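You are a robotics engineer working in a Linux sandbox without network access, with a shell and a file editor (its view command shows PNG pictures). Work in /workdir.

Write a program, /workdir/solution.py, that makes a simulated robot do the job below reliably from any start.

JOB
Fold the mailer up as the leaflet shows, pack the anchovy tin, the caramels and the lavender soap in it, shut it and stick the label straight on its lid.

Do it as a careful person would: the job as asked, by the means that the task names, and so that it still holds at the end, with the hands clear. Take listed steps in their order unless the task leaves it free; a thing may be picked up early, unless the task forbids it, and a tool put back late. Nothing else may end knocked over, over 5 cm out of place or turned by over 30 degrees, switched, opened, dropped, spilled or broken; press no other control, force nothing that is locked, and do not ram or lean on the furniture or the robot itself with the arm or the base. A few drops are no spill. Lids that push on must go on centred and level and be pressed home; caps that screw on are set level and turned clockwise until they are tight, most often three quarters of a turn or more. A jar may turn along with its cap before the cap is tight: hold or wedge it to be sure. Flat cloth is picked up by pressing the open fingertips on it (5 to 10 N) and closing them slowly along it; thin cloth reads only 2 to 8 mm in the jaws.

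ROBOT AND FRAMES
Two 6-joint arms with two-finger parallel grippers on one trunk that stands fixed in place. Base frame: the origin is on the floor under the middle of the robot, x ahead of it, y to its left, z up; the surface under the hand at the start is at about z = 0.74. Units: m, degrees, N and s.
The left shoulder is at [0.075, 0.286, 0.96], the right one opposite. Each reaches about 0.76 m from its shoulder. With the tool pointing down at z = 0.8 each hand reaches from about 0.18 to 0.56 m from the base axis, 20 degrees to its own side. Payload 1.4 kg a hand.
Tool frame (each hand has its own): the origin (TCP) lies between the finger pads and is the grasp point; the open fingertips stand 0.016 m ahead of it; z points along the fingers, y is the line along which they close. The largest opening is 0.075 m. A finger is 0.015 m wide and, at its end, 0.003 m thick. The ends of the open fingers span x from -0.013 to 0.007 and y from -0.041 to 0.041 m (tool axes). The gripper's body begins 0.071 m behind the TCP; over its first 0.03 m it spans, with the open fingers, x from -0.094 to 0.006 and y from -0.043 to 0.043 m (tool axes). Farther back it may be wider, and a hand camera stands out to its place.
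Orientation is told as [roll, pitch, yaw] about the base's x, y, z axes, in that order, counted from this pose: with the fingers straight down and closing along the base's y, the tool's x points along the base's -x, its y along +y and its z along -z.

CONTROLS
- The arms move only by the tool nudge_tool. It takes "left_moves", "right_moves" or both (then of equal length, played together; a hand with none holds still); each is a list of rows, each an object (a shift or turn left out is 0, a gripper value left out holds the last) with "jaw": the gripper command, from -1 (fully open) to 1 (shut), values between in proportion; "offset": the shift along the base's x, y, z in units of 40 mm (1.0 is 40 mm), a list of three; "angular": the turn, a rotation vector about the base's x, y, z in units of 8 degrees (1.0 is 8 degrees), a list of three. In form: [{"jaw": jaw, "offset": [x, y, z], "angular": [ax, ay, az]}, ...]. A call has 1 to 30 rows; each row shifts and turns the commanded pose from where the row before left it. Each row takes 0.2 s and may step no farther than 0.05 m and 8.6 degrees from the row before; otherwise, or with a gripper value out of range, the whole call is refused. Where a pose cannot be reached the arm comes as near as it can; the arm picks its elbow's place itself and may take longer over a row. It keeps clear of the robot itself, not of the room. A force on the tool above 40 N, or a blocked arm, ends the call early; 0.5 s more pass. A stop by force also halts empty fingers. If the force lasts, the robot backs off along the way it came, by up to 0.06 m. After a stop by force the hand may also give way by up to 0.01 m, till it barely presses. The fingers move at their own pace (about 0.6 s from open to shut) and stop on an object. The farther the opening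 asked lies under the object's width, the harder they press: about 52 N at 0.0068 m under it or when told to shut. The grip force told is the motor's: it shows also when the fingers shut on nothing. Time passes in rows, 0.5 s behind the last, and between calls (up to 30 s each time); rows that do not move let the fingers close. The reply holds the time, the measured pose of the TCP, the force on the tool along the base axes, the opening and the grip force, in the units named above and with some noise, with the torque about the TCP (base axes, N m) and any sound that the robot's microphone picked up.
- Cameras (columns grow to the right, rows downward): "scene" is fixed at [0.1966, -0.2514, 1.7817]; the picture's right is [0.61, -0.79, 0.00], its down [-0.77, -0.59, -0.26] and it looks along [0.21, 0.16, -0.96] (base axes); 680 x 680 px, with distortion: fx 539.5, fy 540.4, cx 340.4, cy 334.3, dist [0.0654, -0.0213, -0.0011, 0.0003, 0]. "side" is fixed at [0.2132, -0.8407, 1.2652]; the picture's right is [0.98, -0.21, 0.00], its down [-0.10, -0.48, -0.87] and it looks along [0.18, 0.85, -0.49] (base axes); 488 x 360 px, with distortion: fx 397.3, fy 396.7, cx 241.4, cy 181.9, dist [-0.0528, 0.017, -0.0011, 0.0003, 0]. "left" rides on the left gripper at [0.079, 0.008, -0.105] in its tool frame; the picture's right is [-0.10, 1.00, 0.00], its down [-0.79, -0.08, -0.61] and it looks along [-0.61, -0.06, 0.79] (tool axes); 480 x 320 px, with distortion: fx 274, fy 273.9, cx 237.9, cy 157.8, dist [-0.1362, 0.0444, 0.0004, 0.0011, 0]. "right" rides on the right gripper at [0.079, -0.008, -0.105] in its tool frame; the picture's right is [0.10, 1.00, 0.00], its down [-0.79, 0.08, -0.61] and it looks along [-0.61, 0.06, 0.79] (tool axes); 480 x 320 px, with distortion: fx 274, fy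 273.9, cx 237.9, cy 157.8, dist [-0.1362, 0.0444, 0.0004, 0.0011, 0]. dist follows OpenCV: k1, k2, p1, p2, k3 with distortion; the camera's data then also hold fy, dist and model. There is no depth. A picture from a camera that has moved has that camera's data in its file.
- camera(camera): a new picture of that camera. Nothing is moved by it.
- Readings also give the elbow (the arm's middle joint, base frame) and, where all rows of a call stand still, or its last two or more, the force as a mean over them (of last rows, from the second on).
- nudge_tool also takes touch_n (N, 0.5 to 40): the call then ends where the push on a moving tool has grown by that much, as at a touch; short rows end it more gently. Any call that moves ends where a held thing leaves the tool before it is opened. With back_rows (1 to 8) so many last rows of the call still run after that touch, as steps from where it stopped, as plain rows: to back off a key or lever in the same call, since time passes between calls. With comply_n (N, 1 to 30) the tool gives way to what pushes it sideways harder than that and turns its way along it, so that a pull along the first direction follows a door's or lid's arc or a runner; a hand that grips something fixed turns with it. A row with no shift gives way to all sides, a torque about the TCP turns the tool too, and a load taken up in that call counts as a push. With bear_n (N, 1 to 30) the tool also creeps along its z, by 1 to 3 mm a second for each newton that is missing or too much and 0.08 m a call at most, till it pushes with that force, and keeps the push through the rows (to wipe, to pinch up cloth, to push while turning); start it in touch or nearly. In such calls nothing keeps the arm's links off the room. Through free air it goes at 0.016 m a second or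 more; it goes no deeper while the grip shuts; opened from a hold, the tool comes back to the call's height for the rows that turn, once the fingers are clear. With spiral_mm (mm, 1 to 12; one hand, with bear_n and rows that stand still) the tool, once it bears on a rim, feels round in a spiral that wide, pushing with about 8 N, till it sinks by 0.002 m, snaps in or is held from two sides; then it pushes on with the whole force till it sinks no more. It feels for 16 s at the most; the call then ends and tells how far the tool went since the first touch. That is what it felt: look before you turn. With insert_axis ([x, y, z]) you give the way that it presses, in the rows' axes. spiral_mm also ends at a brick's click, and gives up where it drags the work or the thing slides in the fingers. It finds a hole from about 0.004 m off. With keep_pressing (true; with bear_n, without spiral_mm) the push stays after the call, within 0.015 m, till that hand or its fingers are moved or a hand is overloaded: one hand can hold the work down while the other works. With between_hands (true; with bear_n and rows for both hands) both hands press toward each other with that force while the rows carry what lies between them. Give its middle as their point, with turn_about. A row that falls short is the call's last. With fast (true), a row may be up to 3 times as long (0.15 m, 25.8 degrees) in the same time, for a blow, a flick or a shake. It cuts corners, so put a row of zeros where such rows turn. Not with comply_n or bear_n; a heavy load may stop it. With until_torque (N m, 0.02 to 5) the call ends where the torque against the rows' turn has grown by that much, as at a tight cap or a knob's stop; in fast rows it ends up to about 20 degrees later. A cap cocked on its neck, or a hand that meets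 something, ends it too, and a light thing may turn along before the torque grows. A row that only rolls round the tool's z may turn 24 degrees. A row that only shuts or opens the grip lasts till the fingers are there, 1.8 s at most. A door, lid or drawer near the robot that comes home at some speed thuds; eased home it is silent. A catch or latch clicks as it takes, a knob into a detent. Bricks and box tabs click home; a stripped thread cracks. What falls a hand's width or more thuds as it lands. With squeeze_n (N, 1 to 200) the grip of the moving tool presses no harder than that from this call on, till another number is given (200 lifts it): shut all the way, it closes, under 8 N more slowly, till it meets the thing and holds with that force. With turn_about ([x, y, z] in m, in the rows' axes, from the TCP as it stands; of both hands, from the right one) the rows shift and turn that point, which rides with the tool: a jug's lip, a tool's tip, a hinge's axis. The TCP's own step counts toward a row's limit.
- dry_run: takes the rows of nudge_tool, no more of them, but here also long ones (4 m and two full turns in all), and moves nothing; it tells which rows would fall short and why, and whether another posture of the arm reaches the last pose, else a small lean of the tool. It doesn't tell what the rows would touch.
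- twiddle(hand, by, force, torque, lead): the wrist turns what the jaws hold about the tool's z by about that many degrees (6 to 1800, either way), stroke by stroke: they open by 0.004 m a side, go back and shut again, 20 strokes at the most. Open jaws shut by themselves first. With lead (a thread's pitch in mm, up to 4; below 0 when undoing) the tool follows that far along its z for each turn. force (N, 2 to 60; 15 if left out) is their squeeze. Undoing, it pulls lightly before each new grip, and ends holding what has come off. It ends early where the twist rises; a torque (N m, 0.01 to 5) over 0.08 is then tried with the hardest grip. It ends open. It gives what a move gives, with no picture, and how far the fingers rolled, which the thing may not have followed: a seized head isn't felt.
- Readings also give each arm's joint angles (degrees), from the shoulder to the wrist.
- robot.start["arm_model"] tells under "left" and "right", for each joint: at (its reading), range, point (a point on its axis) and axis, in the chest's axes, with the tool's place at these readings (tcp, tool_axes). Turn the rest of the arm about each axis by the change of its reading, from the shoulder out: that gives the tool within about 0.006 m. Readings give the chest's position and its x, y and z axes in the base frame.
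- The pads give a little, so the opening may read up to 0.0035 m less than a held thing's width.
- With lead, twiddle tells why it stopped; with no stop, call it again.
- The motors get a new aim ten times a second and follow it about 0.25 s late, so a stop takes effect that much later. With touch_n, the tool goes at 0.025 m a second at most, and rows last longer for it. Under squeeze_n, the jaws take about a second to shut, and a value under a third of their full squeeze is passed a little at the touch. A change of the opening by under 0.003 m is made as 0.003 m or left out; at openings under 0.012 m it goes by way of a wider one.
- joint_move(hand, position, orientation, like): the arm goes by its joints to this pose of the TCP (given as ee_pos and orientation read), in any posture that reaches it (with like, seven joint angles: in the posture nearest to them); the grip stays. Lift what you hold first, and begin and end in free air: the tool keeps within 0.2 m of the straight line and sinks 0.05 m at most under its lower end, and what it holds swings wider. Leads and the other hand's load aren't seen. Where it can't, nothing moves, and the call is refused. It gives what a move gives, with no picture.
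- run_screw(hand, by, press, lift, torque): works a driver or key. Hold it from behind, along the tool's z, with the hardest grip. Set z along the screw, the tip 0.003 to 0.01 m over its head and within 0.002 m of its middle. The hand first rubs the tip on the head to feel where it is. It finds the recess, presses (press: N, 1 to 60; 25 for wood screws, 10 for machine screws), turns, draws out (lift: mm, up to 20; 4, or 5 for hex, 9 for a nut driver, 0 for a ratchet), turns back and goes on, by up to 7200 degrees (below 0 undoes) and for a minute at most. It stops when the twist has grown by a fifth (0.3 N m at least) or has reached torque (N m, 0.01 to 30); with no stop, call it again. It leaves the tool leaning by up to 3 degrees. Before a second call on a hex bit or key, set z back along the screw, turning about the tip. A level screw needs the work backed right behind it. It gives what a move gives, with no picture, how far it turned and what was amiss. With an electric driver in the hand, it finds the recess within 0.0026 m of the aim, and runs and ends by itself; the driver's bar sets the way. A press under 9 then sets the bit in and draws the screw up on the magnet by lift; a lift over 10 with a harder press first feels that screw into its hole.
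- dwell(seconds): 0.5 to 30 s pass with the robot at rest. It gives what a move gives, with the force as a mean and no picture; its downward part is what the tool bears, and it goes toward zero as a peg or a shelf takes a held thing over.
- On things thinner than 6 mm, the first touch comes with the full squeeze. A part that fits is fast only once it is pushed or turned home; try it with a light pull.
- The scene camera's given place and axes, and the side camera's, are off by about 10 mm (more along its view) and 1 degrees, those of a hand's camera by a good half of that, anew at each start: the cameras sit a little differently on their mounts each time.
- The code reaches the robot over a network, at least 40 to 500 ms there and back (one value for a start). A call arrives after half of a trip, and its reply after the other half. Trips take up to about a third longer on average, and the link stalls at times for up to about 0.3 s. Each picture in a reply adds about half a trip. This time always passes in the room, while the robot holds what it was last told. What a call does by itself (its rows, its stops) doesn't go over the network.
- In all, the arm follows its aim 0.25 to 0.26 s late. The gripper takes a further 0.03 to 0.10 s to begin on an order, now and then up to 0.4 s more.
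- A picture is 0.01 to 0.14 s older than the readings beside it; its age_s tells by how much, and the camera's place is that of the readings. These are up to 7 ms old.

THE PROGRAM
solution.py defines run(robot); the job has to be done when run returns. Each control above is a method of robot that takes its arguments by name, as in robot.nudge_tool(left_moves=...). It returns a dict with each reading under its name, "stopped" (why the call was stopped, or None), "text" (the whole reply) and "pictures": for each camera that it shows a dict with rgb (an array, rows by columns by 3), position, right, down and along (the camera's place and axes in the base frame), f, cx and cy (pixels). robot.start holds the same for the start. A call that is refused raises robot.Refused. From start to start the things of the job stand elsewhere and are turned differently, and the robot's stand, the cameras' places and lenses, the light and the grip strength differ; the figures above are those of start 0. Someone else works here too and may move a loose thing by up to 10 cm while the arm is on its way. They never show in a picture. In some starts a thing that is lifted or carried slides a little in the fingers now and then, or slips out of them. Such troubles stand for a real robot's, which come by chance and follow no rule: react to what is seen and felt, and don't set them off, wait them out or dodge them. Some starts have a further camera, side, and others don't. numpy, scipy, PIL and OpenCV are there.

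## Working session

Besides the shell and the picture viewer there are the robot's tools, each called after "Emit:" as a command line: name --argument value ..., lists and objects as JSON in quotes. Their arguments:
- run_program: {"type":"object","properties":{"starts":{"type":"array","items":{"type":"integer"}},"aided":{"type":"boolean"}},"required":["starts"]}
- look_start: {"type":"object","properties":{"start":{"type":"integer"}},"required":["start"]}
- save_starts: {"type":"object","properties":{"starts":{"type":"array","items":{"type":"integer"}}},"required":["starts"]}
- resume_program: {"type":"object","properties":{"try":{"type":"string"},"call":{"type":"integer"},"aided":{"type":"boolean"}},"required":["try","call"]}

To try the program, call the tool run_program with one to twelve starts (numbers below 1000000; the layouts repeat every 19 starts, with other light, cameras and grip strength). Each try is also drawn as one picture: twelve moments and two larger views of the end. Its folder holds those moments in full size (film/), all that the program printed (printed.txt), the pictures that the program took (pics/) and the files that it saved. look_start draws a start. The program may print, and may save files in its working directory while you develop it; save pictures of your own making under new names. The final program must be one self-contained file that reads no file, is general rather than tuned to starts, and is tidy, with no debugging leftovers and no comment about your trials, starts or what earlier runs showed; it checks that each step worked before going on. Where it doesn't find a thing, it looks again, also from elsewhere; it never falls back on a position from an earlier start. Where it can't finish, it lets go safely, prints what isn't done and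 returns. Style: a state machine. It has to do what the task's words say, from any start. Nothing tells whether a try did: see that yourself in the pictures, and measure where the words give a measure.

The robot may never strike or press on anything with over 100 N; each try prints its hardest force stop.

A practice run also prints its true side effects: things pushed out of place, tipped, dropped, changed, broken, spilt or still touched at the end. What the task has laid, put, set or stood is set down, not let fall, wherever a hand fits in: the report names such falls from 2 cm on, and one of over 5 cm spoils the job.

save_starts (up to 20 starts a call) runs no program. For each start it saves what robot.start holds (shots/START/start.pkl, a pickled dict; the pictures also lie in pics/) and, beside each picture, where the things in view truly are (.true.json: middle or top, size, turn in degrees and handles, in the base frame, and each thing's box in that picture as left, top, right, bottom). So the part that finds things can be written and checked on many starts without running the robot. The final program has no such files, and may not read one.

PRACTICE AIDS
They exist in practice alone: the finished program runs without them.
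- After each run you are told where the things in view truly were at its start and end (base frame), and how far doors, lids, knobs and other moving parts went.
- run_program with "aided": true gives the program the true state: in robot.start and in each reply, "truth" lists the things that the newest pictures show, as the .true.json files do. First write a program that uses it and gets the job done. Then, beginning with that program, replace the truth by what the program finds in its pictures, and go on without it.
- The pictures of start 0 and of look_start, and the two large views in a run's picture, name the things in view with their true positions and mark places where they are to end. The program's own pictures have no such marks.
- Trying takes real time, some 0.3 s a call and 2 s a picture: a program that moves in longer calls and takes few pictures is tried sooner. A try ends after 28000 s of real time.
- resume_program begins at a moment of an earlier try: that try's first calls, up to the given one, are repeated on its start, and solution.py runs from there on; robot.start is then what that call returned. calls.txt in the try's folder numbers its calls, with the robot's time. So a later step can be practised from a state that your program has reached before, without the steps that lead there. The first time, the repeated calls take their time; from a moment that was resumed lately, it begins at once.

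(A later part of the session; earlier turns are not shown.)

```bash
cd /workdir; diff /tmp/src_116/e_fold.py src/e_fold.py; cat runs/118_start327/trace.txt | cut -c1-200 | head -90
```

```text
155c155
<         s, helper = SIDE[hand], OTHER[hand]
---
>         s, helper, front = SIDE[hand], OTHER[hand], max(self.angles["front"], 0.0)
156a157
>         head_start = front / 3  # a bent front wall raises the edge as much as this angle of the back wall would
165,167c166,168
<         def resting(a):
<             T, R = lifted(a), sided(hand, -92, 24, -24)
<             return behind_edge(T, edge, R, pad(R, AHEAD), 0.018), T[:3, 2], T[:3, 0] * np.interp(a, [20, 50], [2.5, 0])
---
>         def resting(a, depth=0.018):
>             T, R = lifted(a) @ folded({"front": front})["front"], sided(hand, -92, 24, -24)
>             return behind_edge(T, edge, R, pad(R, AHEAD), depth), T[:3, 2], T[:3, 0] * np.interp(a + front, [20, 50], [2.5, 0])
170c171,172
<             return tip_at(place(lifted(a), [0.015, -s * 0.02, CARD + 0.001]), sided(helper, np.interp(a, [10, 35], [-20, -65]), 0, -32))
---
>             spot = place(lifted(a), [0.008, -s * (0.02 + 0.001 * head_start), CARD + 0.001])
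>             return tip_at(spot, sided(helper, np.interp(a, [10, 35], [-20, -65]), 0, -32))
173c175
<         self.approach(hand, shifted(prying(0)[0] if bent < 5 else resting(bent)[0], [-0.012 - 0.0003 * bent, 0, 0.03]), 0.06, OPEN)
---
>         self.approach(hand, shifted(prying(0)[0] if bent + head_start < 5 else resting(bent)[0], [-0.012 - 0.0003 * bent, 0, 0.03]), 0.06, OPEN)
177c179
<             if self.angles["back"] < 5:
---
>             if self.angles["back"] + head_start < 5:
183,184c185,186
<         self.expect(self.angles["back"] >= 5, "the front edge of the blank didn't come up")
<         first = self.angles["back"] = max(self.angles["back"] - 1, 7)
---
>         self.expect(self.angles["back"] + head_start >= 5, "the front edge of the blank didn't come up")
>         first = self.angles["back"] = max(self.angles["back"] - 1, 7 - head_start, 0.0)
192c194,195
<         rest = self.angles["back"]
---
>         # The edge comes to rest high on the finger, so that pressing the floor down bends the front wall well up.
>         rest, low = self.angles["back"], max(10 - head_start, 0.0)
195,196c198,199
<         down = np.linspace(rest, 7, 12)
<         self.follow({helper: [on_floor(a) for a in down], hand: [resting(a - 1)[0] for a in down]})
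---
>         down, depths = np.linspace([rest, 0.018], [low, 0.029], 12).T
>         self.follow({helper: [on_floor(a) for a in down], hand: [resting(a - 1, depth)[0] for a, depth in zip(down, depths)]})
198,201c201,205
<         self.sight.root, self.angles["front"] = "floor", 20.0
<         station = self.front_station(hand, 0.036, 3.0, 0.075)
<         pose, normal, push = station(20)
<         self.follow({helper: line(on_floor(7), on_floor(0), 0.0012), hand: [pose] * 5}, pushes={helper: -22 * UP, hand: push + 2 * normal})
---
>         self.sight.root, self.angles["front"] = "floor", max(front, 29.0)
>         station = self.front_station(hand, 0.036, 3.5, 0.075, 0.029)
>         pose, normal, push = station(self.angles["front"])
>         self.follow({helper: np.array([on_floor(a) for a in np.linspace(low, 0, 7)]), hand: [pose] * 7},
>                     pushes={helper: -22 * UP, hand: push + 2.5 * normal})
203,205c207,209
<         self.swing(hand, "front", 40, station, 2.5, most=8, step=5, gain=150)
<         self.press(helper, -15 * UP)
<         force = self.swing(hand, "front", 70, station, 2.5, most=5, step=8, gain=100)
---
>         force = self.swing(hand, "front", 52, station, 3.0, most=8, step=6, gain=150)
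>         self.press(helper, -17 * UP)
>         force = self.swing(hand, "front", 70, station, min(force, 3.5), most=5, step=8, gain=100)
211c215
<     def front_station(hand, y, along, opening):
---
>     def front_station(hand, y, along, opening, depth=0.015):
216c220,221
<             return behind_edge(T, edge, R, pad(R, AHEAD, opening), 0.015), T[:3, 2], T[:3, 0] * np.interp(a, [25, 55], [along, 0])
---
>             pose = behind_edge(T, edge, R, pad(R, AHEAD, opening), np.interp(a, [42, 70], [depth, 0.015]))
>             return pose, T[:3, 2], T[:3, 0] * np.interp(a, [28, 58], [along, 0])
  [12] search mailer 0.85
  [12] locate mailer 300 0.79
  [12] SEE mailer  273 35 y-10.0 err 11 -5 -1.0 3.3s
  [15] locate mailer 104 0.95
  [15] SEE mailer  271 34 y-9.9 err 9 -6 -0.9 0.1s
  [17] locate mailer 70 1.00
  [17] SEE mailer  270 36 y-9.9 err 8 -4 -0.9 0.1s
  [19] locate mailer 68 1.00
  [19] SEE mailer  266 35 y-9.8 err 4 -5 -0.8 0.1s
  [21] locate mailer 116 0.95
  [21] SEE mailer  265 35 y-9.7 err 3 -5 -0.7 0.1s
  [23] locate mailer 7 1.00
  [23] search mailer 0.05
  [23] SEE mailer UNSEEN 265 35 y-9.7 err 3 -5 -0.7 0.3s
  [25] locate mailer 96 0.89
  [25] SEE mailer  265 36 y-9.8 err 3 -4 -0.8 0.1s
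  [27] locate mailer 54 0.96
  [27] SEE mailer  265 36 y-9.8 err 3 -4 -0.8 0.1s
  [29] locate mailer 92 0.93
  [29] SEE mailer  265 36 y-9.8 err 3 -4 -0.8 0.1s
  [34] locate mailer 109 0.87
  [34] SEE mailer  267 34 y-9.5 err 5 -6 -0.5 0.1s
  [36] locate mailer 97 0.86
  [36] SEE mailer  270 35 y-9.2 err 8 -5 -0.2 0.1s
  [38] locate mailer 80 0.69
  [38] search mailer 0.54
  [38] locate mailer 74 0.88
  [38] SEE mailer  287 31 y-7.2 err 25 -9 1.8 0.4s
  [40] locate mailer 128 0.12
  [40] search mailer 0.51
  [40] locate mailer 124 0.61
  [40] SEE mailer  267 22 y-8.5 err 5 -18 0.5 0.6s
  [42] locate mailer 3 0.33
  [42] search mailer 0.05
  [42] SEE mailer UNSEEN 267 22 y-8.5 err 5 -18 0.5 0.7s
  [44] locate mailer 77 0.92
  [44] SEE mailer  265 26 y-9.1 err 3 -14 -0.1 0.2s
  [46] locate mailer 71 0.86
  [46] SEE mailer  269 26 y-9.0 err 7 -14 0.0 0.2s
  [48] locate mailer 88 0.08
  [48] search mailer 0.52
  [48] locate mailer 92 0.80
  [48] SEE mailer  275 36 y-8.8 err 13 -4 0.2 1.3s
  [58] search leaflet 0.48
  [58] search leaflet 0.48
  [58] locate mailer 285 0.81
  [58] SEE mailer  275 38 y-8.6 err 13 -2 0.4 0.7s
  [58] search feeder 0.84
  [58] locate feeder 84 0.56
  [58] SEE feeder  407 -259 y7.1 err 18 5 0.1 3.5s
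  [58] search anchovy tin 0.27
  [58] SEE anchovy tin UNSEEN 4.2s
  [58] search caramels 1.08
  [58] locate caramels 50 1.00
  [58] SEE caramels  397 366 y10.0 err 9 -1 1.0 4.3s
  [58] search lavender soap 0.87
  [58] locate lavender soap 48 0.52
  [58] SEE lavender soap  291 -290 y41.3 err 20 3 -0.8 4.2s
  [66] search anchovy tin 0.18
  [66] SEE anchovy tin UNSEEN 3.7s
  [74] search anchovy tin 0.40
  [74] SEE anchovy tin UNSEEN 4.6s
  [82] search anchovy tin 0.54
  [82] locate anchovy tin 61 0.54
  [82] SEE anchovy tin  207 565 y120.0 err 8 106 -29.0 4.7s
--- snapshot at call 82
  [82] rooms [-58.9 -55.7]
  [82] station for 1 steps
  [82] to [360. 200.] 36 in 21
  [82] clearing caramels
  [86] locate caramels 36 0.89
  [86] SEE caramels  396 368 y10.1 err 8 1 1.1 0.1s
  [86] drag 1 of 7 room 22
  [87] room l 31
  [90] locate caramels 29 1.00
  [90] SEE caramels  396 369 y10.0 err 8 2 1.0 0.0s
  [94] lags [ -3.  -11.3]
  [95] lags [-3.  -5.2]
  [96] lags [-2.2 -3.2]
  [97] lags [-2.1 -2.8]
  [98] dragged l [  9.8 596.1  22.5] miss [-1.7 -2.9 -1.8] felt [-1.9 -4.5 -5.9]
  [106] locate caramels 36 0.67
  [106] search caramels 0.78
  [106] locate caramels 34 0.71
  [106] SEE caramels  377 630 y10.7 err 1 1 0.7 0.7s
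  [108] room l 63
  [109] hold l 1 of 216 [ 60.8 131.7  17. ] room [46.5 74.  25.2]
  [110] room l 50
  [111] hold r 0 of 108 [  74.  -132.    17.2] room [21.4 24.7 34.6]
  [112] room r 21
```

```bash
cd /workdir; grep -n "== crease" runs/118_start327/trace.txt; awk '/== crease the front/{f=1} f' runs/118_start327/trace.txt | cut -c1-200 | head -150
```

```text
197:  [232] == crease the front and back walls ('right',)
423:  [348] == crease the front and back walls ('right',)
582:  [424] == crease the front and back walls ('right',)
  [232] == crease the front and back walls ('right',)
388 s: crease the front and back walls
  [233] room r 21
  [237] locate mailer 332 0.88
  [237] SEE mailer  360 202 y35.2 err 9 2 1.2 0.2s
  [238] room l 35
  [242] locate mailer 209 0.85
  [242] SEE mailer  360 202 y35.2 err 9 2 1.2 0.2s
  [247] down r [-134.5  -37.     2.4] miss [ 5.7  1.  -2.4] felt [ 0.7  0.1 -4. ]
  [249] edge r [-111.3  -39.1    3.4] miss [-9.5  3.1 -1. ] felt [ 6.9  0.5 -2.5]
  [252] down r [-127.   -35.4    2.6] miss [-1.8 -0.6 -2.6] felt [ 0.1  0.1 -4. ]
  [254] edge r [-111.2  -38.6    3.3] miss [-9.6  2.6 -0.6] felt [ 6.9  0.4 -4. ]
  [257] down r [-134.5  -36.3    2.6] miss [ 5.7  0.3 -2.6] felt [ 1.   0.2 -4.6]
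  [259] edge r [-119.2  -39.4    2.7] miss [-1.6  3.4 -0.1] felt [ 8.   0.5 -6. ]
  [261] swing 4 force 0.5 r [-109.9  -39.8   12.7] miss [-10.7   3.8   0.8] felt [6.4 0.4 1.6]
   [262] STOPPED stopped in row 9 (right hand): the arm was blocked (hand on something outside); the commanded pose is now the measured one
  [263] swing 15 force 2.0 r [-74.6 -33.9  64.3] miss [-40.4  -2.1 -15.2] felt [ 3.9  0.1 -1.3]
  [267] locate mailer 254 0.39
  [267] search mailer 0.57
  [267] locate mailer 253 0.45
  [267] SEE mailer UNSEEN 360 202 y35.2 err 8 2 1.2 1.3s
  [267] scan back 1 8 29
  [267] locate mailer 256 0.39
  [267] search mailer 0.63
  [267] locate mailer 257 0.39
  [267] SEE mailer UNSEEN 360 202 y35.2 err 8 2 1.2 B=8(-0) 1.4s
  [269] down r [-134.3  -43.     2.5] miss [ 5.5  7.  -2.5] felt [ 0.8  1.1 -4.9]
  [271] edge r [-110.3  -42.6    3.5] miss [-10.5   6.6  -1. ] felt [ 6.6  1.  -2.4]
  [274] down r [-132.5  -40.5    2.5] miss [ 3.7  4.5 -2.5] felt [ 0.6  0.7 -4.5]
  [276] edge r [-110.   -43.1    3.1] miss [-10.8   7.1  -0.6] felt [ 6.6  1.1 -3.8]
  [278] swing 4 force 0.5 r [-109.7  -42.9   13.3] miss [-10.8   6.9   0.2] felt [6.4 1.  1.2]
   [279] STOPPED stopped in row 9 (right hand): the arm was blocked (hand on something outside); the commanded pose is now the measured one
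  [280] swing 16 force 2.0 r [-83.6 -33.9  62.8] miss [-30.4  -2.1  -9.6] felt [ 4.9 -0.1 -0.9]
  [284] locate mailer 257 0.39
  [284] search mailer 0.57
  [284] locate mailer 255 0.45
  [284] SEE mailer UNSEEN 360 202 y35.2 err 7 2 1.2 B=1(-0) 1.3s
  [284] scan back 1 8 38
  [284] locate mailer 263 0.38
  [284] search mailer 0.63
  [284] locate mailer 259 0.44
  [284] SEE mailer UNSEEN 360 202 y35.2 err 7 2 1.2 B=8(-0) 1.4s
  [286] down r [-135.3  -41.4    2.6] miss [ 6.5  5.4 -2.6] felt [ 0.9  0.9 -4.9]
  [288] edge r [-109.9  -42.9    3.5] miss [-10.9   6.9  -0.9] felt [ 6.5  1.  -2.4]
  [291] down r [-132.6  -40.2    2.6] miss [ 3.8  4.2 -2.6] felt [ 0.4  0.6 -4.2]
  [293] edge r [-110.   -42.8    3.1] miss [-10.8   6.8  -0.6] felt [ 6.5  1.  -3.7]
  [295] swing 4 force 0.5 r [-109.8  -42.6   14.2] miss [-10.7   6.6  -0.7] felt [6.7 1.  0.6]
   [296] STOPPED stopped in row 9 (right hand): the arm was blocked (hand on something outside); the commanded pose is now the measured one
  [297] swing 17 force 2.0 r [-91.2 -37.5  62.3] miss [-22.1   1.5  -7.1] felt [ 5.7  0.3 -0.8]
  [298] swing 30 force 2.0 r [-37.  -33.7 104.8] miss [-59.7  -2.3 -10.8] felt [-1.1 -0.8 -0.1]
  [302] locate mailer 273 0.47
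  [302] search mailer 0.59
  [302] locate mailer 273 0.47
  [302] SEE mailer  362 202 y35.5 err 9 3 0.5 B=-1(-0) 1.3s
  [302] scan back -1 0 0
  [302] locate mailer 273 0.47
  [302] search mailer 0.59
  [302] locate mailer 273 0.47
  [302] SEE mailer  362 202 y35.5 err 9 3 0.5 1.2s
  [302] scan left back ear 0 8 6
  [302] scan right front ear 0 32 6
  [302] scan right inner 0 24 20
  [302] locate mailer 268 0.52
  [302] search mailer 0.62
  [302] locate mailer 269 0.52
  [302] SEE mailer  361 202 y35.4 err 8 3 0.4 LBE=7(0) RFE=30(-0) RI=25 1.2s
  !! the front edge of the blank didn't come up ['drive', 'advance', 'working', 'crease_walls', 'expect']
While working (crease the front and back walls): the front edge of the blank didn't come up
  [308] room r 102
  [311] room l 57
  [316] locate mailer 640 0.67
  [316] search mailer 1.27
  [316] locate mailer 641 0.67
  [316] SEE mailer  361 201 y35.7 err 8 2 0.7 LBE=1(0) RFE=30(-0) RI=25(0) 1.7s
  [316] scan back 0 0 3
  [316] scan front -1 0 -6
  [316] locate mailer 634 0.68
  [316] search mailer 1.36
  [316] locate mailer 634 0.68
  [316] SEE mailer  361 202 y35.7 err 8 3 0.7 RFE=29(-0) RI=25(0) 1.7s
  [316] scan right front ear 29 0 25
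  [316] locate mailer 630 0.71
  [316] search mailer 1.37
  [316] locate mailer 630 0.71
  [316] SEE mailer  361 202 y35.7 err 8 3 0.7 RFE=-0(-0) RI=25(0) 1.8s
  [316] case floor 0 0.74
  [316] locate mailer 639 0.67
  [316] search mailer 1.27
  [316] locate mailer 640 0.67
  [316] SEE mailer  361 201 y35.7 err 8 2 0.7 RFE=30(-0) RI=25(0) 1.8s
  [316] scan back 0 0 0
  [316] scan front -1 0 -6
  [316] locate mailer 632 0.68
  [316] search mailer 1.36
  [316] locate mailer 633 0.68
  [316] SEE mailer  361 202 y35.7 err 8 3 0.7 RFE=29(-0) RI=25(0) 1.7s
  [316] scan right front ear 29 0 25
  [316] locate mailer 629 0.71
  [316] search mailer 1.37
  [316] locate mailer 629 0.71
  [316] SEE mailer  361 202 y35.7 err 8 3 0.7 RFE=-0(-0) RI=25(0) 1.7s
  [316] case back 0 0.71
  [316] locate mailer 572 0.34
  [316] search mailer 0.97
  [316] locate mailer 578 0.34
  [316] SEE mailer UNSEEN 361 202 y35.4 err 8 3 0.4 B=33 LBE=7(0) RFE=30(-0) RI=25(0) 2.3s
  [316] scan back 33 0 179
  [316] scan front 0 0 0
  [316] locate mailer 639 0.67
  [316] search mailer 1.27
  [316] locate mailer 640 0.67
  [316] SEE mailer  361 201 y35.7 err 8 2 0.7 B=-0 LBE=1(0) RFE=29(-0) RI=25(0) 1.7s
  [316] scan right front ear 29 -4 18
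  [316] scan right inner 25 0 37
  [316] locate mailer 640 0.75
  [316] SEE mailer  361 201 y35.8 err 8 2 0.8 RFE=-1(-0) RI=0(0) 0.3s
  [316] case back 0 0.75
  [316] locate mailer 587 0.36
  [316] search mailer 0.97
  [316] locate mailer 587 0.36
  [316] SEE mailer UNSEEN 361 202 y35.4 err 8 3 0.4 B=33 LBE=7(0) RFE=30(-0) RI=25(0) 2.1s
  [316] scan back 33 0 182
  [316] scan front 0 0 0
  [316] locate mailer 639 0.68
  [316] search mailer 1.27
  [316] locate mailer 640 0.67
  [316] SEE mailer  361 201 y35.7 err 8 2 0.7 B=0 LBE=1(0) RFE=30(-0) RI=25(0) 1.6s
  [316] scan right front ear 30 -4 18
  [316] locate mailer 637 0.70
  [316] search mailer 1.37
  [316] locate mailer 637 0.70
  [316] SEE mailer  361 201 y35.7 err 8 2 0.7 RFE=-1(-0) RI=25(0) 1.3s
  [316] case floor 0 0.70
  [316] locate mailer 610 0.51
  [316] search mailer 1.08
  [316] locate mailer 614 0.52
  [316] SEE mailer  361 201 y35.6 err 8 2 0.6 F=33(0) B=-2 LBE=4(0) RFE=31(-0) RI=26(0) 1.4s
  [316] scan back -2 0 -7
  [316] scan front 33 4 85
  [316] locate mailer 635 0.68
  [316] search mailer 1.32
  [316] locate mailer 633 0.68
  [316] SEE mailer  361 201 y35.7 err 8 2 0.7 F=0(0) LBE=0(0) RFE=29(-0) RI=26(0) 1.3s
  [316] scan right front ear 29 -4 20
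  [316] locate mailer 635 0.71
  [316] search mailer 1.38
  [316] locate mailer 635 0.70
  [316] SEE mailer  361 202 y35.7 err 8 3 0.7 B=0 RFE=-1(-0) RI=25(0) 1.3s
  [316] case back 0 0.71
  [316] locate mailer 601 0.28
```

```bash
cd /workdir; for r in runs/118_*; do echo == $r; awk '/== crease the front/{f=1} /== raise/{f=0} f' $r/trace.txt | grep -E "== crease| down | edge |swing (4|1[0-9]|2[0-9]|3[0-9]|4[0-4]) |STOPPED|!!|SEE mailer" | cut -c1-130 | awk '/swing/{n++; if(n>5) next} /edge/{n=0} {print}' | head -${N:-16}; done; echo; sed -n '423,640p' runs/118_start327/trace.txt | grep -E "== crease| down | edge |swing |STOPPED|!!|to \[|station" | cut -c1-140 | head -70
```

```text
== runs/118_start209
  [166] == crease the front and back walls ('left',)
  [171] SEE mailer  390 68 y0.1 err -16 -3 0.1 0.2s
  [176] SEE mailer  390 69 y0.1 err -16 -2 0.1 0.2s
  [182] down l [-132.7   42.9    0. ] miss [ 3.9 -6.9 -0. ] felt [ 0.3 -1.  -4.1]
  [184] edge l [-115.8   39.9    0.6] miss [-5.  -3.9 -0.6] felt [ 7.6 -1.3 -4.3]
  [186] swing 4 force 0.5 l [-115.9   40.2    9.7] miss [-4.7 -4.2  1.3] felt [ 7.2 -0.8  1. ]
  [187] swing 15 force 2.0 l [-109.9   40.8   46.5] miss [-5.2 -4.8  0.1] felt [ 7.5 -1.1 -0.3]
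  [188] swing 26 force 2.0 l [-63.9  27.1  90.3] miss [-38.6   8.9  -9.9] felt [ 3.3 -0.3 -2.4]
  [192] SEE mailer  391 71 y-0.8 err -17 -2 0.2 0.2s
  [192] SEE mailer  391 71 y-0.8 err -17 -2 0.2 0.2s
  [194] down l [-131.3   43.4   -0.3] miss [ 2.5 -7.4  0.3] felt [ 0.  -1.2 -3.9]
  [196] edge l [-115.3   42.5    0.7] miss [-5.5 -6.5 -1. ] felt [ 7.6 -1.8 -4.9]
  [199] down l [-137.5   40.6   -0.3] miss [ 8.7 -4.6  0.3] felt [ 1.  -0.4 -3.2]
  [201] edge l [-115.2   41.1    0.4] miss [-5.6 -5.1 -0.7] felt [ 7.4 -1.4 -5.6]
  [204] down l [-132.2   36.6   -0.5] miss [ 3.4 -0.6  0.5] felt [ 0.4  0.  -2.2]
  [206] edge l [-115.5   39.3    0. ] miss [-5.3 -3.3 -0.5] felt [ 7.8 -1.2 -7.6]
== runs/118_start210
  [216] == crease the front and back walls ('right',)
  [221] SEE mailer  339 170 y39.5 err -11 -1 0.5 0.2s
  [226] SEE mailer  339 170 y39.4 err -11 -1 0.4 0.2s
  [231] down r [-137.4  -37.9   -0.4] miss [8.6 1.9 0.4] felt [ 0.9  0.2 -3.5]
  [233] edge r [-116.5  -39.     0.2] miss [-4.3  3.  -0.6] felt [ 7.4  0.3 -2.5]
  [235] swing 4 force 0.5 r [-116.5  -38.8    3.2] miss [-4.1  2.8  7.5] felt [6.8 0.  3.8]
  [236] swing 15 force 2.0 r [-112.9  -39.5   36. ] miss [-2.1  3.5 10.2] felt [7.  0.1 4.4]
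  [237] swing 26 force 2.0 r [-102.4  -39.8   69. ] miss [-0.1  3.8 11. ] felt [7.1 0.2 2.4]
  [238] swing 38 force 2.0 r [-78.4 -40.2 110. ] miss [-5.1  4.2  0.6] felt [ 6.3  0.3 -2.2]
  [240] swing 29 force 0.0 r [-100.6  -41.7   73.1] miss [ 1.2  5.7 13. ] felt [6.3 0.4 0.8]
  [246] SEE mailer  340 169 y39.7 err -12 -2 0.7 B=9(9) 0.2s
  [246] SEE mailer  340 169 y39.8 err -12 -2 0.8 0.2s
  [294] SEE mailer  342 171 y40.0 err -12 -2 0.0 F=38(38) B=33(33) 0.4s
  [294] SEE mailer  342 171 y40.0 err -12 -2 0.0 0.4s
== runs/118_start23
  [190] == crease the front and back walls ('right',)
  [195] SEE mailer  354 199 y39.7 err -11 -0 -0.3 0.2s
  [200] SEE mailer  354 198 y39.6 err -11 -1 -0.4 0.2s
  [205] down r [-133.3  -35.7   -0.2] miss [ 4.5 -0.3  0.2] felt [ 0.2 -0.2 -2.8]
  [207] edge r [-116.2  -37.1    0.4] miss [-4.6  1.1 -0.6] felt [ 7.2  0.  -2.1]
  [209] swing 4 force 0.5 r [-116.3  -37.1    3.2] miss [-4.3  1.1  7.6] felt [ 6.4 -0.3  3.9]
  [210] swing 15 force 2.0 r [-113.   -37.5   32.9] miss [-2.1  1.5 13.5] felt [ 6.3 -0.4  5.5]
  [211] swing 26 force 2.0 r [-98.6 -38.   74.3] miss [-3.9  2.   5.9] felt [ 6.8 -0.   0.9]
  [212] swing 38 force 2.0 r [-79.7 -37.9 105.3] miss [-3.9  1.9  5.5] felt [ 5.6 -0.3 -0.1]
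  [214] swing 29 force 0.0 r [-100.8  -39.6   69. ] miss [ 1.3  3.6 17.3] felt [6.1 0.  1.6]
   [216] STOPPED stopped in row 5 (right hand): the arm was blocked (hand on something outside); the commanded pose is now the mea
  [221] SEE mailer  355 198 y40.1 err -12 -1 0.1 B=9(8) 0.2s
  [221] SEE mailer  355 198 y40.1 err -12 -1 0.1 0.2s
  [270] SEE mailer  357 197 y40.5 err -11 -1 -0.5 F=35(34) B=32(32) 0.3s
  [270] SEE mailer  357 197 y40.5 err -11 -1 -0.5 0.3s
== runs/118_start321
  [58] == crease the front and back walls ('right',)
  [63] SEE mailer  377 -51 y35.9 err -5 -4 -1.1 0.2s
  [68] SEE mailer  377 -51 y35.9 err -5 -4 -1.1 0.2s
  [74] down r [-129.6  -34.5   -0.3] miss [ 0.8 -1.5  0.3] felt [ 0.3 -0.3 -3.5]
  [76] edge r [-117.6  -34.9    0.1] miss [-3.2 -1.1 -0.4] felt [ 7.8 -0.3 -3.5]
  [78] swing 4 force 0.5 r [-117.4  -35.5    8.5] miss [-3.1 -0.5  2.2] felt [ 7.6 -0.1  1.7]
  [79] swing 15 force 2.0 r [-111.6  -35.2   45.3] miss [-3.4 -0.8  1. ] felt [ 7.8 -0.2  0.8]
  [80] swing 26 force 2.0 r [-98.9 -35.6  78.4] miss [-3.6 -0.4  1.7] felt [ 7.5 -0.2 -0.4]
  [81] swing 38 force 2.0 r [-78.  -35.9 110.9] miss [-5.5 -0.1 -0.2] felt [ 6.9 -0.2 -3. ]
  [83] swing 29 force 0.0 r [-94.6 -36.1  85.9] miss [-4.8  0.1  0.2] felt [ 6.9 -0.1 -4.4]
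  [89] SEE mailer  378 -51 y36.3 err -7 -5 -0.7 B=10(10) 0.4s
  [89] SEE mailer  378 -51 y36.3 err -7 -5 -0.7 0.2s
  [134] SEE mailer  386 -49 y38.8 err -6 -5 -0.2 F=36(36) B=33(33) 0.4s
  [134] SEE mailer  386 -49 y38.8 err -6 -5 -0.2 0.5s
== runs/118_start324
  [232] == crease the front and back walls ('right',)
  [237] SEE mailer  344 169 y43.3 err -12 -2 0.3 0.2s
  [242] SEE mailer  344 169 y43.3 err -12 -2 0.3 0.2s
  [247] down r [-133.3  -36.4    0.9] miss [ 4.5  0.4 -0.9] felt [ 0.5  0.1 -3.7]
  [249] edge r [-117.2  -37.3    1.3] miss [-3.6  1.3 -0.4] felt [ 7.8  0.2 -2.9]
  [251] swing 4 force 0.5 r [-117.1  -37.     4.2] miss [-3.5  1.   7.7] felt [ 7.  -0.1  3.6]
  [252] swing 15 force 2.0 r [-113.   -37.2   39.4] miss [-2.1  1.2  8.1] felt [ 7.4 -0.   3.2]
  [253] swing 26 force 2.0 r [-102.2  -38.    71.5] miss [-0.3  2.   9.8] felt [7.2 0.  2.1]
  [254] swing 38 force 2.0 r [-77.4 -38.  113.2] miss [-6.2  2.  -1.3] felt [ 6.6  0.2 -3.1]
  [256] swing 29 force 0.0 r [-101.2  -38.7   73.8] miss [ 1.8  2.7 13.6] felt [6.5 0.1 0.8]
  [262] SEE mailer  346 169 y43.7 err -12 -3 0.7 B=10(9) 0.2s
  [262] SEE mailer  346 169 y43.7 err -12 -3 0.7 0.2s
  [309] SEE mailer  346 170 y43.7 err -13 -2 0.7 F=36(34) B=32(32) 0.3s
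  [309] SEE mailer  346 170 y43.7 err -13 -2 0.7 0.4s
== runs/118_start327
  [232] == crease the front and back walls ('right',)
  [237] SEE mailer  360 202 y35.2 err 9 2 1.2 0.2s
  [242] SEE mailer  360 202 y35.2 err 9 2 1.2 0.2s
  [247] down r [-134.5  -37.     2.4] miss [ 5.7  1.  -2.4] felt [ 0.7  0.1 -4. ]
  [249] edge r [-111.3  -39.1    3.4] miss [-9.5  3.1 -1. ] felt [ 6.9  0.5 -2.5]
  [252] down r [-127.   -35.4    2.6] miss [-1.8 -0.6 -2.6] felt [ 0.1  0.1 -4. ]
  [254] edge r [-111.2  -38.6    3.3] miss [-9.6  2.6 -0.6] felt [ 6.9  0.4 -4. ]
  [257] down r [-134.5  -36.3    2.6] miss [ 5.7  0.3 -2.6] felt [ 1.   0.2 -4.6]
  [259] edge r [-119.2  -39.4    2.7] miss [-1.6  3.4 -0.1] felt [ 8.   0.5 -6. ]
  [261] swing 4 force 0.5 r [-109.9  -39.8   12.7] miss [-10.7   3.8   0.8] felt [6.4 0.4 1.6]
   [262] STOPPED stopped in row 9 (right hand): the arm was blocked (hand on something outside); the commanded pose is now the mea
  [263] swing 15 force 2.0 r [-74.6 -33.9  64.3] miss [-40.4  -2.1 -15.2] felt [ 3.9  0.1 -1.3]
  [267] SEE mailer UNSEEN 360 202 y35.2 err 8 2 1.2 1.3s
  [267] SEE mailer UNSEEN 360 202 y35.2 err 8 2 1.2 B=8(-0) 1.4s
  [269] down r [-134.3  -43.     2.5] miss [ 5.5  7.  -2.5] felt [ 0.8  1.1 -4.9]
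  [271] edge r [-110.3  -42.6    3.5] miss [-10.5   6.6  -1. ] felt [ 6.6  1.  -2.4]
== runs/118_start36
  [58] == crease the front and back walls ('right',)
  [63] SEE mailer  377 -48 y36.4 err -5 -1 -0.6 0.2s
  [68] SEE mailer  377 -48 y36.3 err -5 -1 -0.7 0.2s
  [73] down r [-133.7  -34.6   -0. ] miss [ 4.9 -1.4  0. ] felt [ 0.5 -0.3 -3.2]
  [75] edge r [-117.1  -36.     0.5] miss [-3.7  0.  -0.5] felt [ 7.8 -0.1 -3.3]
  [77] swing 4 force 0.5 r [-117.1  -36.2    9.4] miss [-3.5  0.2  1.5] felt [ 7.5 -0.   1.7]
  [78] swing 15 force 2.0 r [-111.1  -36.5   45.4] miss [-3.9  0.5  1.2] felt [7.7 0.  1.1]
  [79] swing 26 force 2.0 r [-97.3 -37.2  81. ] miss [-5.3  1.2 -0.7] felt [ 7.6  0.1 -1.7]
  [80] swing 38 force 2.0 r [-78.1 -37.7 110.5] miss [-5.5  1.7  0.4] felt [ 6.5  0.2 -1.9]
  [82] swing 29 force 0.0 r [-94.5 -37.8  85.5] miss [-4.9  1.8  0.9] felt [ 6.6  0.3 -3.4]
  [88] SEE mailer  379 -49 y36.8 err -6 -2 -0.2 B=11(10) 0.2s
  [88] SEE mailer  379 -49 y36.8 err -6 -2 -0.2 0.2s
  [130] SEE mailer  386 -46 y37.7 err -7 -2 -0.3 F=57(37) B=-1 1.9s
  [130] SEE mailer  386 -46 y37.7 err -7 -2 -0.3 F=58(37) 1.7s
  [130] SEE mailer  386 -46 y37.7 err -7 -2 -0.3 F=58(37) LFE=8(-0) LI=3(-0) RFE=27(-0) RI=6 1.5s
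  [130] SEE mailer  386 -46 y37.7 err -7 -2 -0.3 F=36(37) B=14 LFE=0(-0) LI=0(-0) RFE=0(-0) RI=0 0.3s
== runs/118_start38
  [158] == crease the front and back walls ('left',)
  [163] SEE mailer  385 78 y0.2 err -18 1 1.2 0.2s
  [168] SEE mailer  384 80 y0.1 err -19 3 1.1 0.2s
  [174] down l [-132.9   39.5    0.2] miss [ 4.1 -3.5 -0.2] felt [ 0.5 -0.6 -3.9]
  [176] edge l [-116.6   38.1    0.6] miss [-4.2 -2.1 -0.4] felt [ 7.4 -0.5 -3.5]
  [178] swing 4 force 0.5 l [-116.9   38.     9.7] miss [-3.7 -2.   1.5] felt [ 7.3 -0.2  1.1]
  [179] swing 15 force 2.0 l [-111.3   38.2   45.4] miss [-3.7 -2.2  1.3] felt [ 7.3 -0.1  1.3]
  [180] swing 26 force 2.0 l [-99.1  38.5  78.1] miss [-3.4 -2.5  2.4] felt [ 6.9 -0.   0.6]
  [181] swing 38 force 2.0 l [-78.9  39.1 109.9] miss [-4.6 -3.1  1.2] felt [ 6.2 -0.2 -1.7]
  [183] swing 29 force 0.0 l [-93.8  40.5  87.4] miss [-5.7 -4.5 -0.8] felt [ 6.2 -1.  -4.4]
  [189] SEE mailer  386 80 y-0.3 err -19 2 0.7 B=10(9) 0.2s
  [189] SEE mailer  385 80 y-0.3 err -20 2 0.7 0.2s
  [231] SEE mailer  393 79 y0.7 err -21 2 0.7 F=29(51) B=-0 1.8s
  [231] SEE mailer  393 79 y0.7 err -21 2 0.7 F=63(51) 1.8s
  [231] SEE mailer  393 79 y0.7 err -21 2 0.7 F=63(51) LFE=16(0) LI=5(0) RI=6(0) 1.7s
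  [231] SEE mailer  394 79 y0.7 err -20 2 0.7 F=38(51) B=13 LFE=0(0) LI=0(0) RI=0(0) 0.3s

  [348] == crease the front and back walls ('right',)
  [363] down r [-133.6  -36.3    2.2] miss [ 4.8  0.3 -2.2] felt [ 0.8  0.1 -4.2]
  [365] edge r [-113.3  -38.     3. ] miss [-7.5  2.  -0.8] felt [ 6.9  0.2 -2.3]
  [368] down r [-124.3  -34.4    2.6] miss [-4.5 -1.6 -2.6] felt [-0.5 -0.3 -3.2]
  [370] edge r [-113.5  -38.3    2.9] miss [-7.3  2.3 -0.3] felt [ 6.8  0.3 -3.7]
  [372] swing 4 force 0.5 r [-113.5  -37.3    9.5] miss [-7.   1.3  4.1] felt [ 6.6 -0.1  2.5]
  [373] swing 15 force 2.0 r [-110.1  -39.2   42.8] miss [-4.9  3.2  6.4] felt [ 6.6 -0.1  3.2]
  [374] swing 26 force 2.0 r [-95.9 -42.4  81.9] miss [-6.6  6.4  1.1] felt [ 6.8  0.7 -0.6]
  [375] swing 38 force 2.0 r [-77.4 -44.9 111.3] miss [-6.1  8.9  2.3] felt [ 5.9  0.9 -1.5]
  [377] swing 29 force 0.0 r [-99.3 -43.4  77.4] miss [-0.2  7.4 11.6] felt [5.9 0.6 0.3]
   [378] STOPPED stopped in row 7 (right hand): the arm was blocked (hand on something outside); the commanded pose is now the measured one
  !! stopped in row 7 (right hand): the arm was blocked (hand on something outside); the commanded pose is now the measured one ['follow', '
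  [424] station for 1 steps
  [424] == crease the front and back walls ('right',)
  [442] swing 21 force 1.0 r [-99.7 -29.6  43.8] miss [-2.6  0.7  5.4] felt [-0.8 -1.4  4.4]
  [443] swing 28 force 1.2 r [-93.  -30.6  61.9] miss [0.  1.7 8.3] felt [-0.7 -1.2  4.5]
  [444] swing 28 force 1.6 r [-91.8 -30.5  64.3] miss [-1.2  1.6  5.9] felt [ 0.3 -0.7  3.6]
  [445] swing 35 force 1.8 r [-75.2 -29.   86. ] miss [-5.8  0.1  3.8] felt [-0.8 -1.   3.8]
  [446] swing 43 force 1.8 r [-58.1 -27.9 112.4] miss [-8.6 -0.9 -4.8] felt [-0.4 -0.6  1.4]
  [447] swing 50 force 1.3 r [-47.4 -28.7 124.4] miss [-2.8 -0.2 -0.8] felt [-0.5 -0.6  1.7]
  [448] swing 57 force 1.2 r [-29.8 -29.7 137.4] miss [-2.   0.8 -0.2] felt [-0.9 -0.6  1.8]
  [449] swing 65 force 1.1 r [-10.9 -30.7 147.5] miss [-1.1  1.8  1. ] felt [-1.2 -0.6  1.9]
  [450] swing 72 force 1.1 r [ 10.1 -29.6 157.5] miss [-2.8  0.7 -1.2] felt [ 0.  -0.2  0.6]
  [459] swing 35 force 3.0 r [-106.6  -30.5    8. ] miss [7.6 5.1 3.1] felt [4.  0.3 1.1]
  [460] swing 35 force 4.0 r [-106.6  -30.4    8.3] miss [7.5 4.9 2.7] felt [4.9 0.4 1.7]
  [461] swing 35 force 5.0 r [-106.5  -30.4    8.5] miss [7.5 4.9 2.5] felt [5.5 0.5 2.3]
  [462] swing 40 force 6.0 r [-106.   -30.2   11.5] miss [10.6  4.7  4.6] felt [5.9 0.3 3.4]
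  [463] swing 40 force 7.5 r [-105.8  -30.1   13.1] miss [10.4  4.6  3. ] felt [7.8 0.7 3.4]
  [464] swing 40 force 8.0 r [-105.5  -30.1   13.2] miss [10.1  4.7  2.8] felt [8.1 0.7 3.7]
  [465] swing 46 force 8.0 r [-104.9  -30.4   15.2] miss [12.8  4.1  7.2] felt [ 7.  -0.1  5.9]
  [466] swing 52 force 8.0 r [-103.1  -30.7   19.9] miss [14.4  3.4  9.1] felt [ 7.3 -0.1  5.9]
  [468] swing 58 force 3.5 r [-100.8  -31.2   24.4] miss [16.2  2.8 11. ] felt [ 3.3 -0.5  4.2]
  [469] swing 58 force 5.0 r [-99.9 -31.2  25.7] miss [15.3  2.8  9.7] felt [ 5.  -0.2  4.3]
  [470] swing 64 force 5.0 r [-87.9 -32.1  36.5] miss [7.5 2.7 4.5] felt [4.9 0.  2.9]
  [471] swing 70 force 5.0 r [-70.4 -32.5  47.2] miss [-6.2  2.  -1.3] felt [ 2.7 -0.3  3. ]
```

```bash
cd /workdir; sed -n 1,330p src/a_motion.py
```

```text
import re
from collections import Counter, namedtuple
from contextlib import suppress
from types import SimpleNamespace

import numpy as np
import cv2
from scipy.spatial.transform import Rotation

HANDS = ("left", "right")
SIDE = {"left": 1.0, "right": -1.0}
OTHER = {"left": "right", "right": "left"}
TABLE = 0.74
OPEN, SHUT = -1.0, 1.0


class Trouble(Exception):
    """A step that could not be done."""


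class Overload(Trouble):
    """The robot has stopped a move that pushed too hard."""


# ---------------------------------------------------------------- geometry

def length(v):
    return np.linalg.norm(v, axis=-1)


def unit(v):
    v = np.asarray(v, float)
    return v / length(v)[..., None]


def turn(v):
    """Rotation matrix of a rotation vector."""
    return cv2.Rodrigues(np.asarray(v, float))[0]


def rx(degrees):
    return turn([np.radians(degrees), 0, 0])


def ry(degrees):
    return turn([0, np.radians(degrees), 0])


def rz(degrees):
    return turn([0, 0, np.radians(degrees)])


def frame(p=(0, 0, 0), R=np.eye(3)):
    T = np.eye(4)
    T[:3, :3] = R
    T[:3, 3] = p
    return T


def inverse(T):
    return frame(-T[:3, :3].T @ T[:3, 3], T[:3, :3].T)


def place(T, points):
    """Points as moved by a pose, or by each of a stack of poses."""
    shift = T[..., :3, 3] if T.ndim == 2 or np.ndim(points) == 1 else T[..., None, :3, 3]
    return np.asarray(points, float) @ np.swapaxes(T[..., :3, :3], -1, -2) + shift


def gap(A, B):
    """Shift and rotation vector that lead from pose B to pose A."""
    R = A[:3, :3] @ B[:3, :3].T
    axis = np.array([R[2, 1] - R[1, 2], R[0, 2] - R[2, 0], R[1, 0] - R[0, 1]]) / 2
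    sine = np.sqrt(axis @ axis)
    angle = np.arctan2(sine, (np.trace(R) - 1) / 2)
    if angle > 3.0:
        return np.r_[A[:3, 3] - B[:3, 3], Rotation.from_matrix(R).as_rotvec()]
    return np.r_[A[:3, 3] - B[:3, 3], axis * (angle / sine if sine > 1e-9 else 1.0)]


def moved(T, step):
    return frame(T[:3, 3] + step[:3], turn(step[3:]) @ T[:3, :3])


def shifted(T, shift):
    return frame(T[:3, 3] + shift, T[:3, :3])


def wrap(degrees, period=360.0):
    return (degrees + period / 2) % period - period / 2


def heading(T):
    return np.degrees(np.arctan2(T[1, 0], T[0, 0]))


def on_table(x, y, yaw):
    return frame([x, y, TABLE], rz(yaw))


DOWN = np.diag([-1.0, 1.0, -1.0])
TIP = np.array([0.001, 0.0, 0.016])


def aim(yaw=0.0, ahead=0.0, leftward=0.0):
    """Tool axes: fingers down, turned by yaw, then swung so that they point ahead and to the left."""
    return turn(np.radians([leftward, -ahead, 0])) @ rz(yaw) @ DOWN


def tip_at(point, R, tip=TIP):
    """The tool pose that puts a point of the tool, by default its tip, on a point."""
    return frame(np.asarray(point, float) - R @ tip, R)


def attitude(R):
    """The angles of aim that give these tool axes."""
    axis = np.cross([0, 0, -1.0], R[:, 2])
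    sine = np.linalg.norm(axis)
    swing = axis * (np.arctan2(sine, -R[2, 2]) / sine if sine > 1e-9 else 1.0)
    return np.array([heading(turn(-swing) @ R @ DOWN), -np.degrees(swing[1]), np.degrees(swing[0])])


def line(A, B, step=0.03, swing=5.0):
    """Poses from A to B with the tip on a straight line; the wrist never turns round the back."""
    a, b = place(A, TIP), place(B, TIP)
    first, change = attitude(A[:3, :3]), attitude(B[:3, :3]) - attitude(A[:3, :3])
    n = int(max(1, np.ceil(np.linalg.norm(b - a) / step), np.ceil(np.linalg.norm(change * [0.7, 1, 1]) / swing)))
    return [tip_at(a + (b - a) * k / n, aim(*(first + change * k / n))) for k in range(1, n + 1)]


# ---------------------------------------------------------------- arms

JOINTS = [0, 1, 3, 4, 5, 6]
WRIST = np.array([-0.044, 0.0, -0.1663, 1.0])  # where the last two axes meet, in the tool's frame
FRICTION = np.radians([0.35, 1.35, 1.15, 0.85, 0.8, 0.85])
SAG = np.radians([0.0, 0.0, 0.3, -0.1, 0.0, 0.0])
STIFFNESS = np.array([80.0, 80, 80, 10, 10, 10])
WRIST_SAG = np.radians([0, 0, 0, 1.0, 1.5, 0])
# Errors of an arm: joint zeros, gear ratios, give under weight, backlash, foot, camera mount.
ERROR_SIZES = np.r_[[0.03] * 6, [0.012] * 6, [0, 0.002, 0.003, 0.01, 0.01, 0], [0.002] * 6,
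                    [0.003] * 3, [0.006] * 3, [0.005] * 3, [0.01] * 3] + 1e-9


class Arm:
    """Kinematics of one arm, its calibration, and the state of its command."""

    contact = TIP
    adrift = False
    leash = 0.078  # a tool that ends a call much farther than this from its command, unless it pushes hard, counts as blocked

    def __init__(self, name, start):
        model, chest = start["arm_model"][name], np.array(start["chest position"])
        self.name = name
        self.zero = np.radians(model["at"])[JOINTS]
        self.limits = np.radians(model["range"])[JOINTS]
        self.points = np.array(model["point"])[JOINTS] + chest
        self.axes = np.array([unit(model["axis"][j]) for j in JOINTS])
        self.lines = np.stack([np.c_[self.points, np.ones(6)], np.c_[self.axes, np.zeros(6)]], -1)
        self.twists = np.zeros((6, 4, 4))
        self.twists[:, :3, :3] = np.cross(self.axes[:, None], -np.eye(3))
        self.twists[:, :3, 3] = np.cross(self.points, self.axes)
        self.tool = frame(model["tcp"] + chest, Rotation.from_matrix(np.transpose(model["tool_axes"])).as_matrix())
        self.middle = np.radians([30, 35, 85, 55, 90, 0])
        self.errors = np.zeros(len(ERROR_SIZES))
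        self.lead = np.c_[-SAG, FRICTION]
        self.doubt = np.tile(np.eye(2) * np.radians(0.4) ** 2, (6, 1, 1))
        self.read(start)
        self.restart()

    def chain(self, q):
        """The tool's pose, and a point and the direction of each joint's axis; q may be a stack."""
        angles = (q - self.zero)[..., None, None]
        turns = np.eye(4) + np.sin(angles) * self.twists + (1 - np.cos(angles)) * (self.twists @ self.twists)
        for j in range(1, 6):
            turns[..., j, :, :] = turns[..., j - 1, :, :] @ turns[..., j, :, :]
        lines = turns @ self.lines
        return turns[..., 5, :, :] @ self.tool, lines[..., :3, 0], lines[..., :3, 1]

    def posture(self, T):
        """The joints, elbow up, for a stack of poses; beyond its reach the elbow comes out below zero."""
        T = inverse(self.foot(self.errors)) @ T
        s, z = SIDE[self.name], T[..., :3, 2]
        wrist = T[..., :3, :] @ WRIST - [0.06, s * 0.3, 0.96]
        swing = np.arctan2(wrist[..., 1], wrist[..., 0])
        ahead = np.stack([np.cos(swing), np.sin(swing), 0 * swing], -1)
        across = np.stack([-np.sin(swing), np.cos(swing), 0 * swing], -1)
        pitch = np.arctan2(-z[..., 2], (z * ahead).sum(-1))
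        out = (wrist * ahead).sum(-1) - 0.02 - 0.074 * np.cos(pitch)
        up = wrist[..., 2] + 0.074 * np.sin(pitch)
        upper, fore, kink = 0.264, np.hypot(0.245, 0.06), np.arctan2(0.06, 0.245)
        cosine = (out ** 2 + up ** 2 - upper ** 2 - fore ** 2) / (2 * upper * fore)
        bend = np.arccos(np.clip(cosine, -1, 1))
        shoulder = np.arctan2(out, up) - np.arctan2(fore * np.sin(bend), upper + fore * np.cos(bend))
        elbow = bend + kink - 3 * np.maximum(cosine - 1, 0)
        top = ahead * np.sin(pitch)[..., None] + np.cos(pitch)[..., None] * [0, 0, 1.0]
        roll = np.arctan2((T[..., :3, 1] * top).sum(-1), -(T[..., :3, 0] * top).sum(-1))
        sway = np.arcsin(np.clip((z * across).sum(-1), -1, 1))
        return np.stack([-s * swing, shoulder, elbow, pitch - shoulder - elbow + np.pi / 2, np.pi / 2 + s * sway, -s * roll], -1)

    def jacobian(self, q):
        T, points, axes = self.chain(q)
        r = T[:3, 3] - points
        return T, np.vstack([(axes[:, [1, 2, 0]] * r[:, [2, 0, 1]] - axes[:, [2, 0, 1]] * r[:, [1, 2, 0]]).T, axes.T])

    def weight(self, q):
        """Rough torque of the arm's weight about each joint."""
        T, points, axes = self.chain(q)
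        centres = np.vstack([points[0], (points[1:5] + points[2:6]) / 2, place(T, [-0.035, 0, -0.11])])
        masses = 9.81 * np.array([0, 1.4, 1.0, 0.45, 0.4, 0.7])
        moments = np.cumsum((centres * masses[:, None])[::-1], 0)[::-1] - points * np.cumsum(masses[::-1])[::-1, None]
        return axes[:, 1] * moments[:, 0] - axes[:, 0] * moments[:, 1]

    def joint_errors(self, errors, q, weight, play):
        return errors[:6] + errors[6:12] * (q - self.middle) + errors[12:18] * weight + errors[18:24] * play

    @staticmethod
    def foot(errors):
        return frame(errors[24:27], turn(errors[27:30]))

    def true_pose(self, errors, q, weight, play):
        return self.foot(errors) @ self.chain(q + self.joint_errors(errors, q, weight, play))[0]

    def recalibrate(self, errors):
        """Take new errors; the arm stays where it is."""
        self.errors = errors
        self.goal = self.true_pose(errors, self.goal_q, self.weight(self.goal_q), 0)

    def solve(self, T):
        """Joint readings at which the tool truly has the pose T."""
        q, T = self.posture(T), inverse(self.foot(self.errors)) @ T
        if self.room(q) > -10:
            now, J = self.jacobian(q)
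            q = q + np.linalg.solve(J.T @ J + 1e-6 * np.eye(6), J.T @ gap(T, now))
        return q - self.joint_errors(self.errors, q - self.errors[:6], self.weight(q), 0)

    def room(self, q):
        """Degrees left to the nearest joint limit, or to the stretched elbow."""
        return np.degrees(np.minimum(np.minimum(q - self.limits[:, 0], self.limits[:, 1] - q).min(-1), q[..., 2] - np.radians(20)))

    def slack(self, q):
        """Room (m) to the end of the reach and to the joints' limits, where a degree counts as 3 mm."""
        return np.minimum((self.room(q - self.errors[:6]) - 2.5) * 0.003, 0.516 * (1 - np.cos((q[..., 2] - 0.24) / 2)) - 0.008)

    def read(self, reply):
        R = Rotation.from_euler("xyz", reply[self.name + "_orientation"], degrees=True).as_matrix() @ DOWN
        self.read_pose = frame(reply[self.name + "_ee_pos"], R)
        q = np.radians(reply[self.name + "_joint angles"])[JOINTS]
        T, J = self.jacobian(q)
        trust = np.array([10, 10, 10, 1, 1, 1.0])
        J = J * trust[:, None]
        self.q = q + np.linalg.solve(J.T @ J + np.eye(6), J.T @ (gap(self.read_pose, T) * trust))
        self.opening = reply[self.name + "_opening"]
        self.force = np.array(reply[self.name + "_ft_force"])

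    @property
    def pose(self):
        return self.true_pose(self.errors, self.q, self.weight(self.q), self.play)

    @property
    def tip(self):
        return place(self.pose, TIP)

    def restart(self):
        """Take the command to stand where the arm is."""
        self.command, self.goal_q = self.read_pose.copy(), self.q.copy()
        self.play, self.push, self.before = np.zeros(6), np.zeros(3), self.q.copy()
        self.goal = self.pose

    def wanted(self):
        return self.goal_q - self.errors[18:24] * self.play

    def order(self, last=True):
        """The command that leads the joints by their friction, their sag and the push that is asked.

        The last of a call leads less where it has to; friction then keeps the push up.
        """
        q, push = self.wanted(), length(self.push)
        lead = self.lead[:, 0] + self.play * self.lead[:, 1] - WRIST_SAG * self.weight(q)
        give = self.levers(q).T @ self.push / STIFFNESS
        shares, (T, J) = np.linspace(0, 1, 41), self.jacobian(q)
        trails = (lead + np.outer(shares, give)) @ J[:3].T
        allowed = length(trails) < 0.048 + 0.0037 * push
        if last:
            allowed &= length(trails + (T - self.goal)[:3, 3]) < self.leash + 0.004 * max(0.0, push - 8)
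        give *= shares[allowed].max(initial=0.0)
        return self.chain(np.clip(q + lead + give, self.limits[:, 0] + 0.04, self.limits[:, 1] - 0.04))[0]

    def levers(self, q):
        T, points, axes = self.chain(q)
        return np.cross(axes, place(T, self.contact) - points).T

    def plan(self, path, push=None):
        """The commands for a path of true poses; push is one force to ramp to, or one for each pose."""
        push = np.zeros(3) if push is None else np.asarray(push, float)
        pushes = push if push.ndim == 2 else np.linspace(self.push, push, len(path) + 1)[1:]
        joints, commands = [self.solve(T) for T in path], []
        if self.room(np.array(joints)).min() < min(1.5, self.room(self.goal_q) - 0.5):
            raise Trouble(f"the {self.name} hand can't reach {np.round(path[-1][:3, 3], 3)}")
        for T, q, self.push in zip(path, joints, pushes):
            self.play = np.clip(self.play + (q - self.goal_q) / np.radians(0.15), -1, 1)
            self.goal, self.goal_q = T, q
            commands.append(self.order(last=False))
        return commands if np.allclose(commands[-1], self.order()) else commands + commands[-1:] + [self.order()]

    def learn(self):
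        """After a move in free air: refine by how much each joint has to be led."""
        miss, went = self.wanted() - self.q, self.q - self.before
        drift = np.radians(0.04 + 0.15 * min(1.0, np.abs(went).max() / 0.3)) ** 2
        for j in range(6):
            self.doubt[j] += np.eye(2) * drift
            sliding = went[j] * self.play[j] > np.radians(0.15)
            if abs(self.play[j]) > 0.9 and (sliding or miss[j] * self.play[j] > 0) and abs(miss[j]) < 0.05:
                row = np.array([1.0, self.play[j]])
                gain = self.doubt[j] @ row / (row @ self.doubt[j] @ row + np.radians(0.13) ** 2)
                self.lead[j] = np.clip(self.lead[j] + gain * miss[j], [-0.017, 0.0], [0.017, 0.044])
                self.doubt[j] -= np.outer(gain, row @ self.doubt[j])

    def correct(self):
        """The command that takes up what the joints still lack."""
        miss = self.wanted() - self.q
        self.play = np.where(np.abs(miss) > np.radians([0.1, 0.15, 0.15, 0.25, 0.25, 0.4]), np.sign(miss), self.play)
        return self.order()

    def miss(self):
        return gap(self.goal, self.pose)


class Hands:
    """Moves both arms along paths of true tool poses."""
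```

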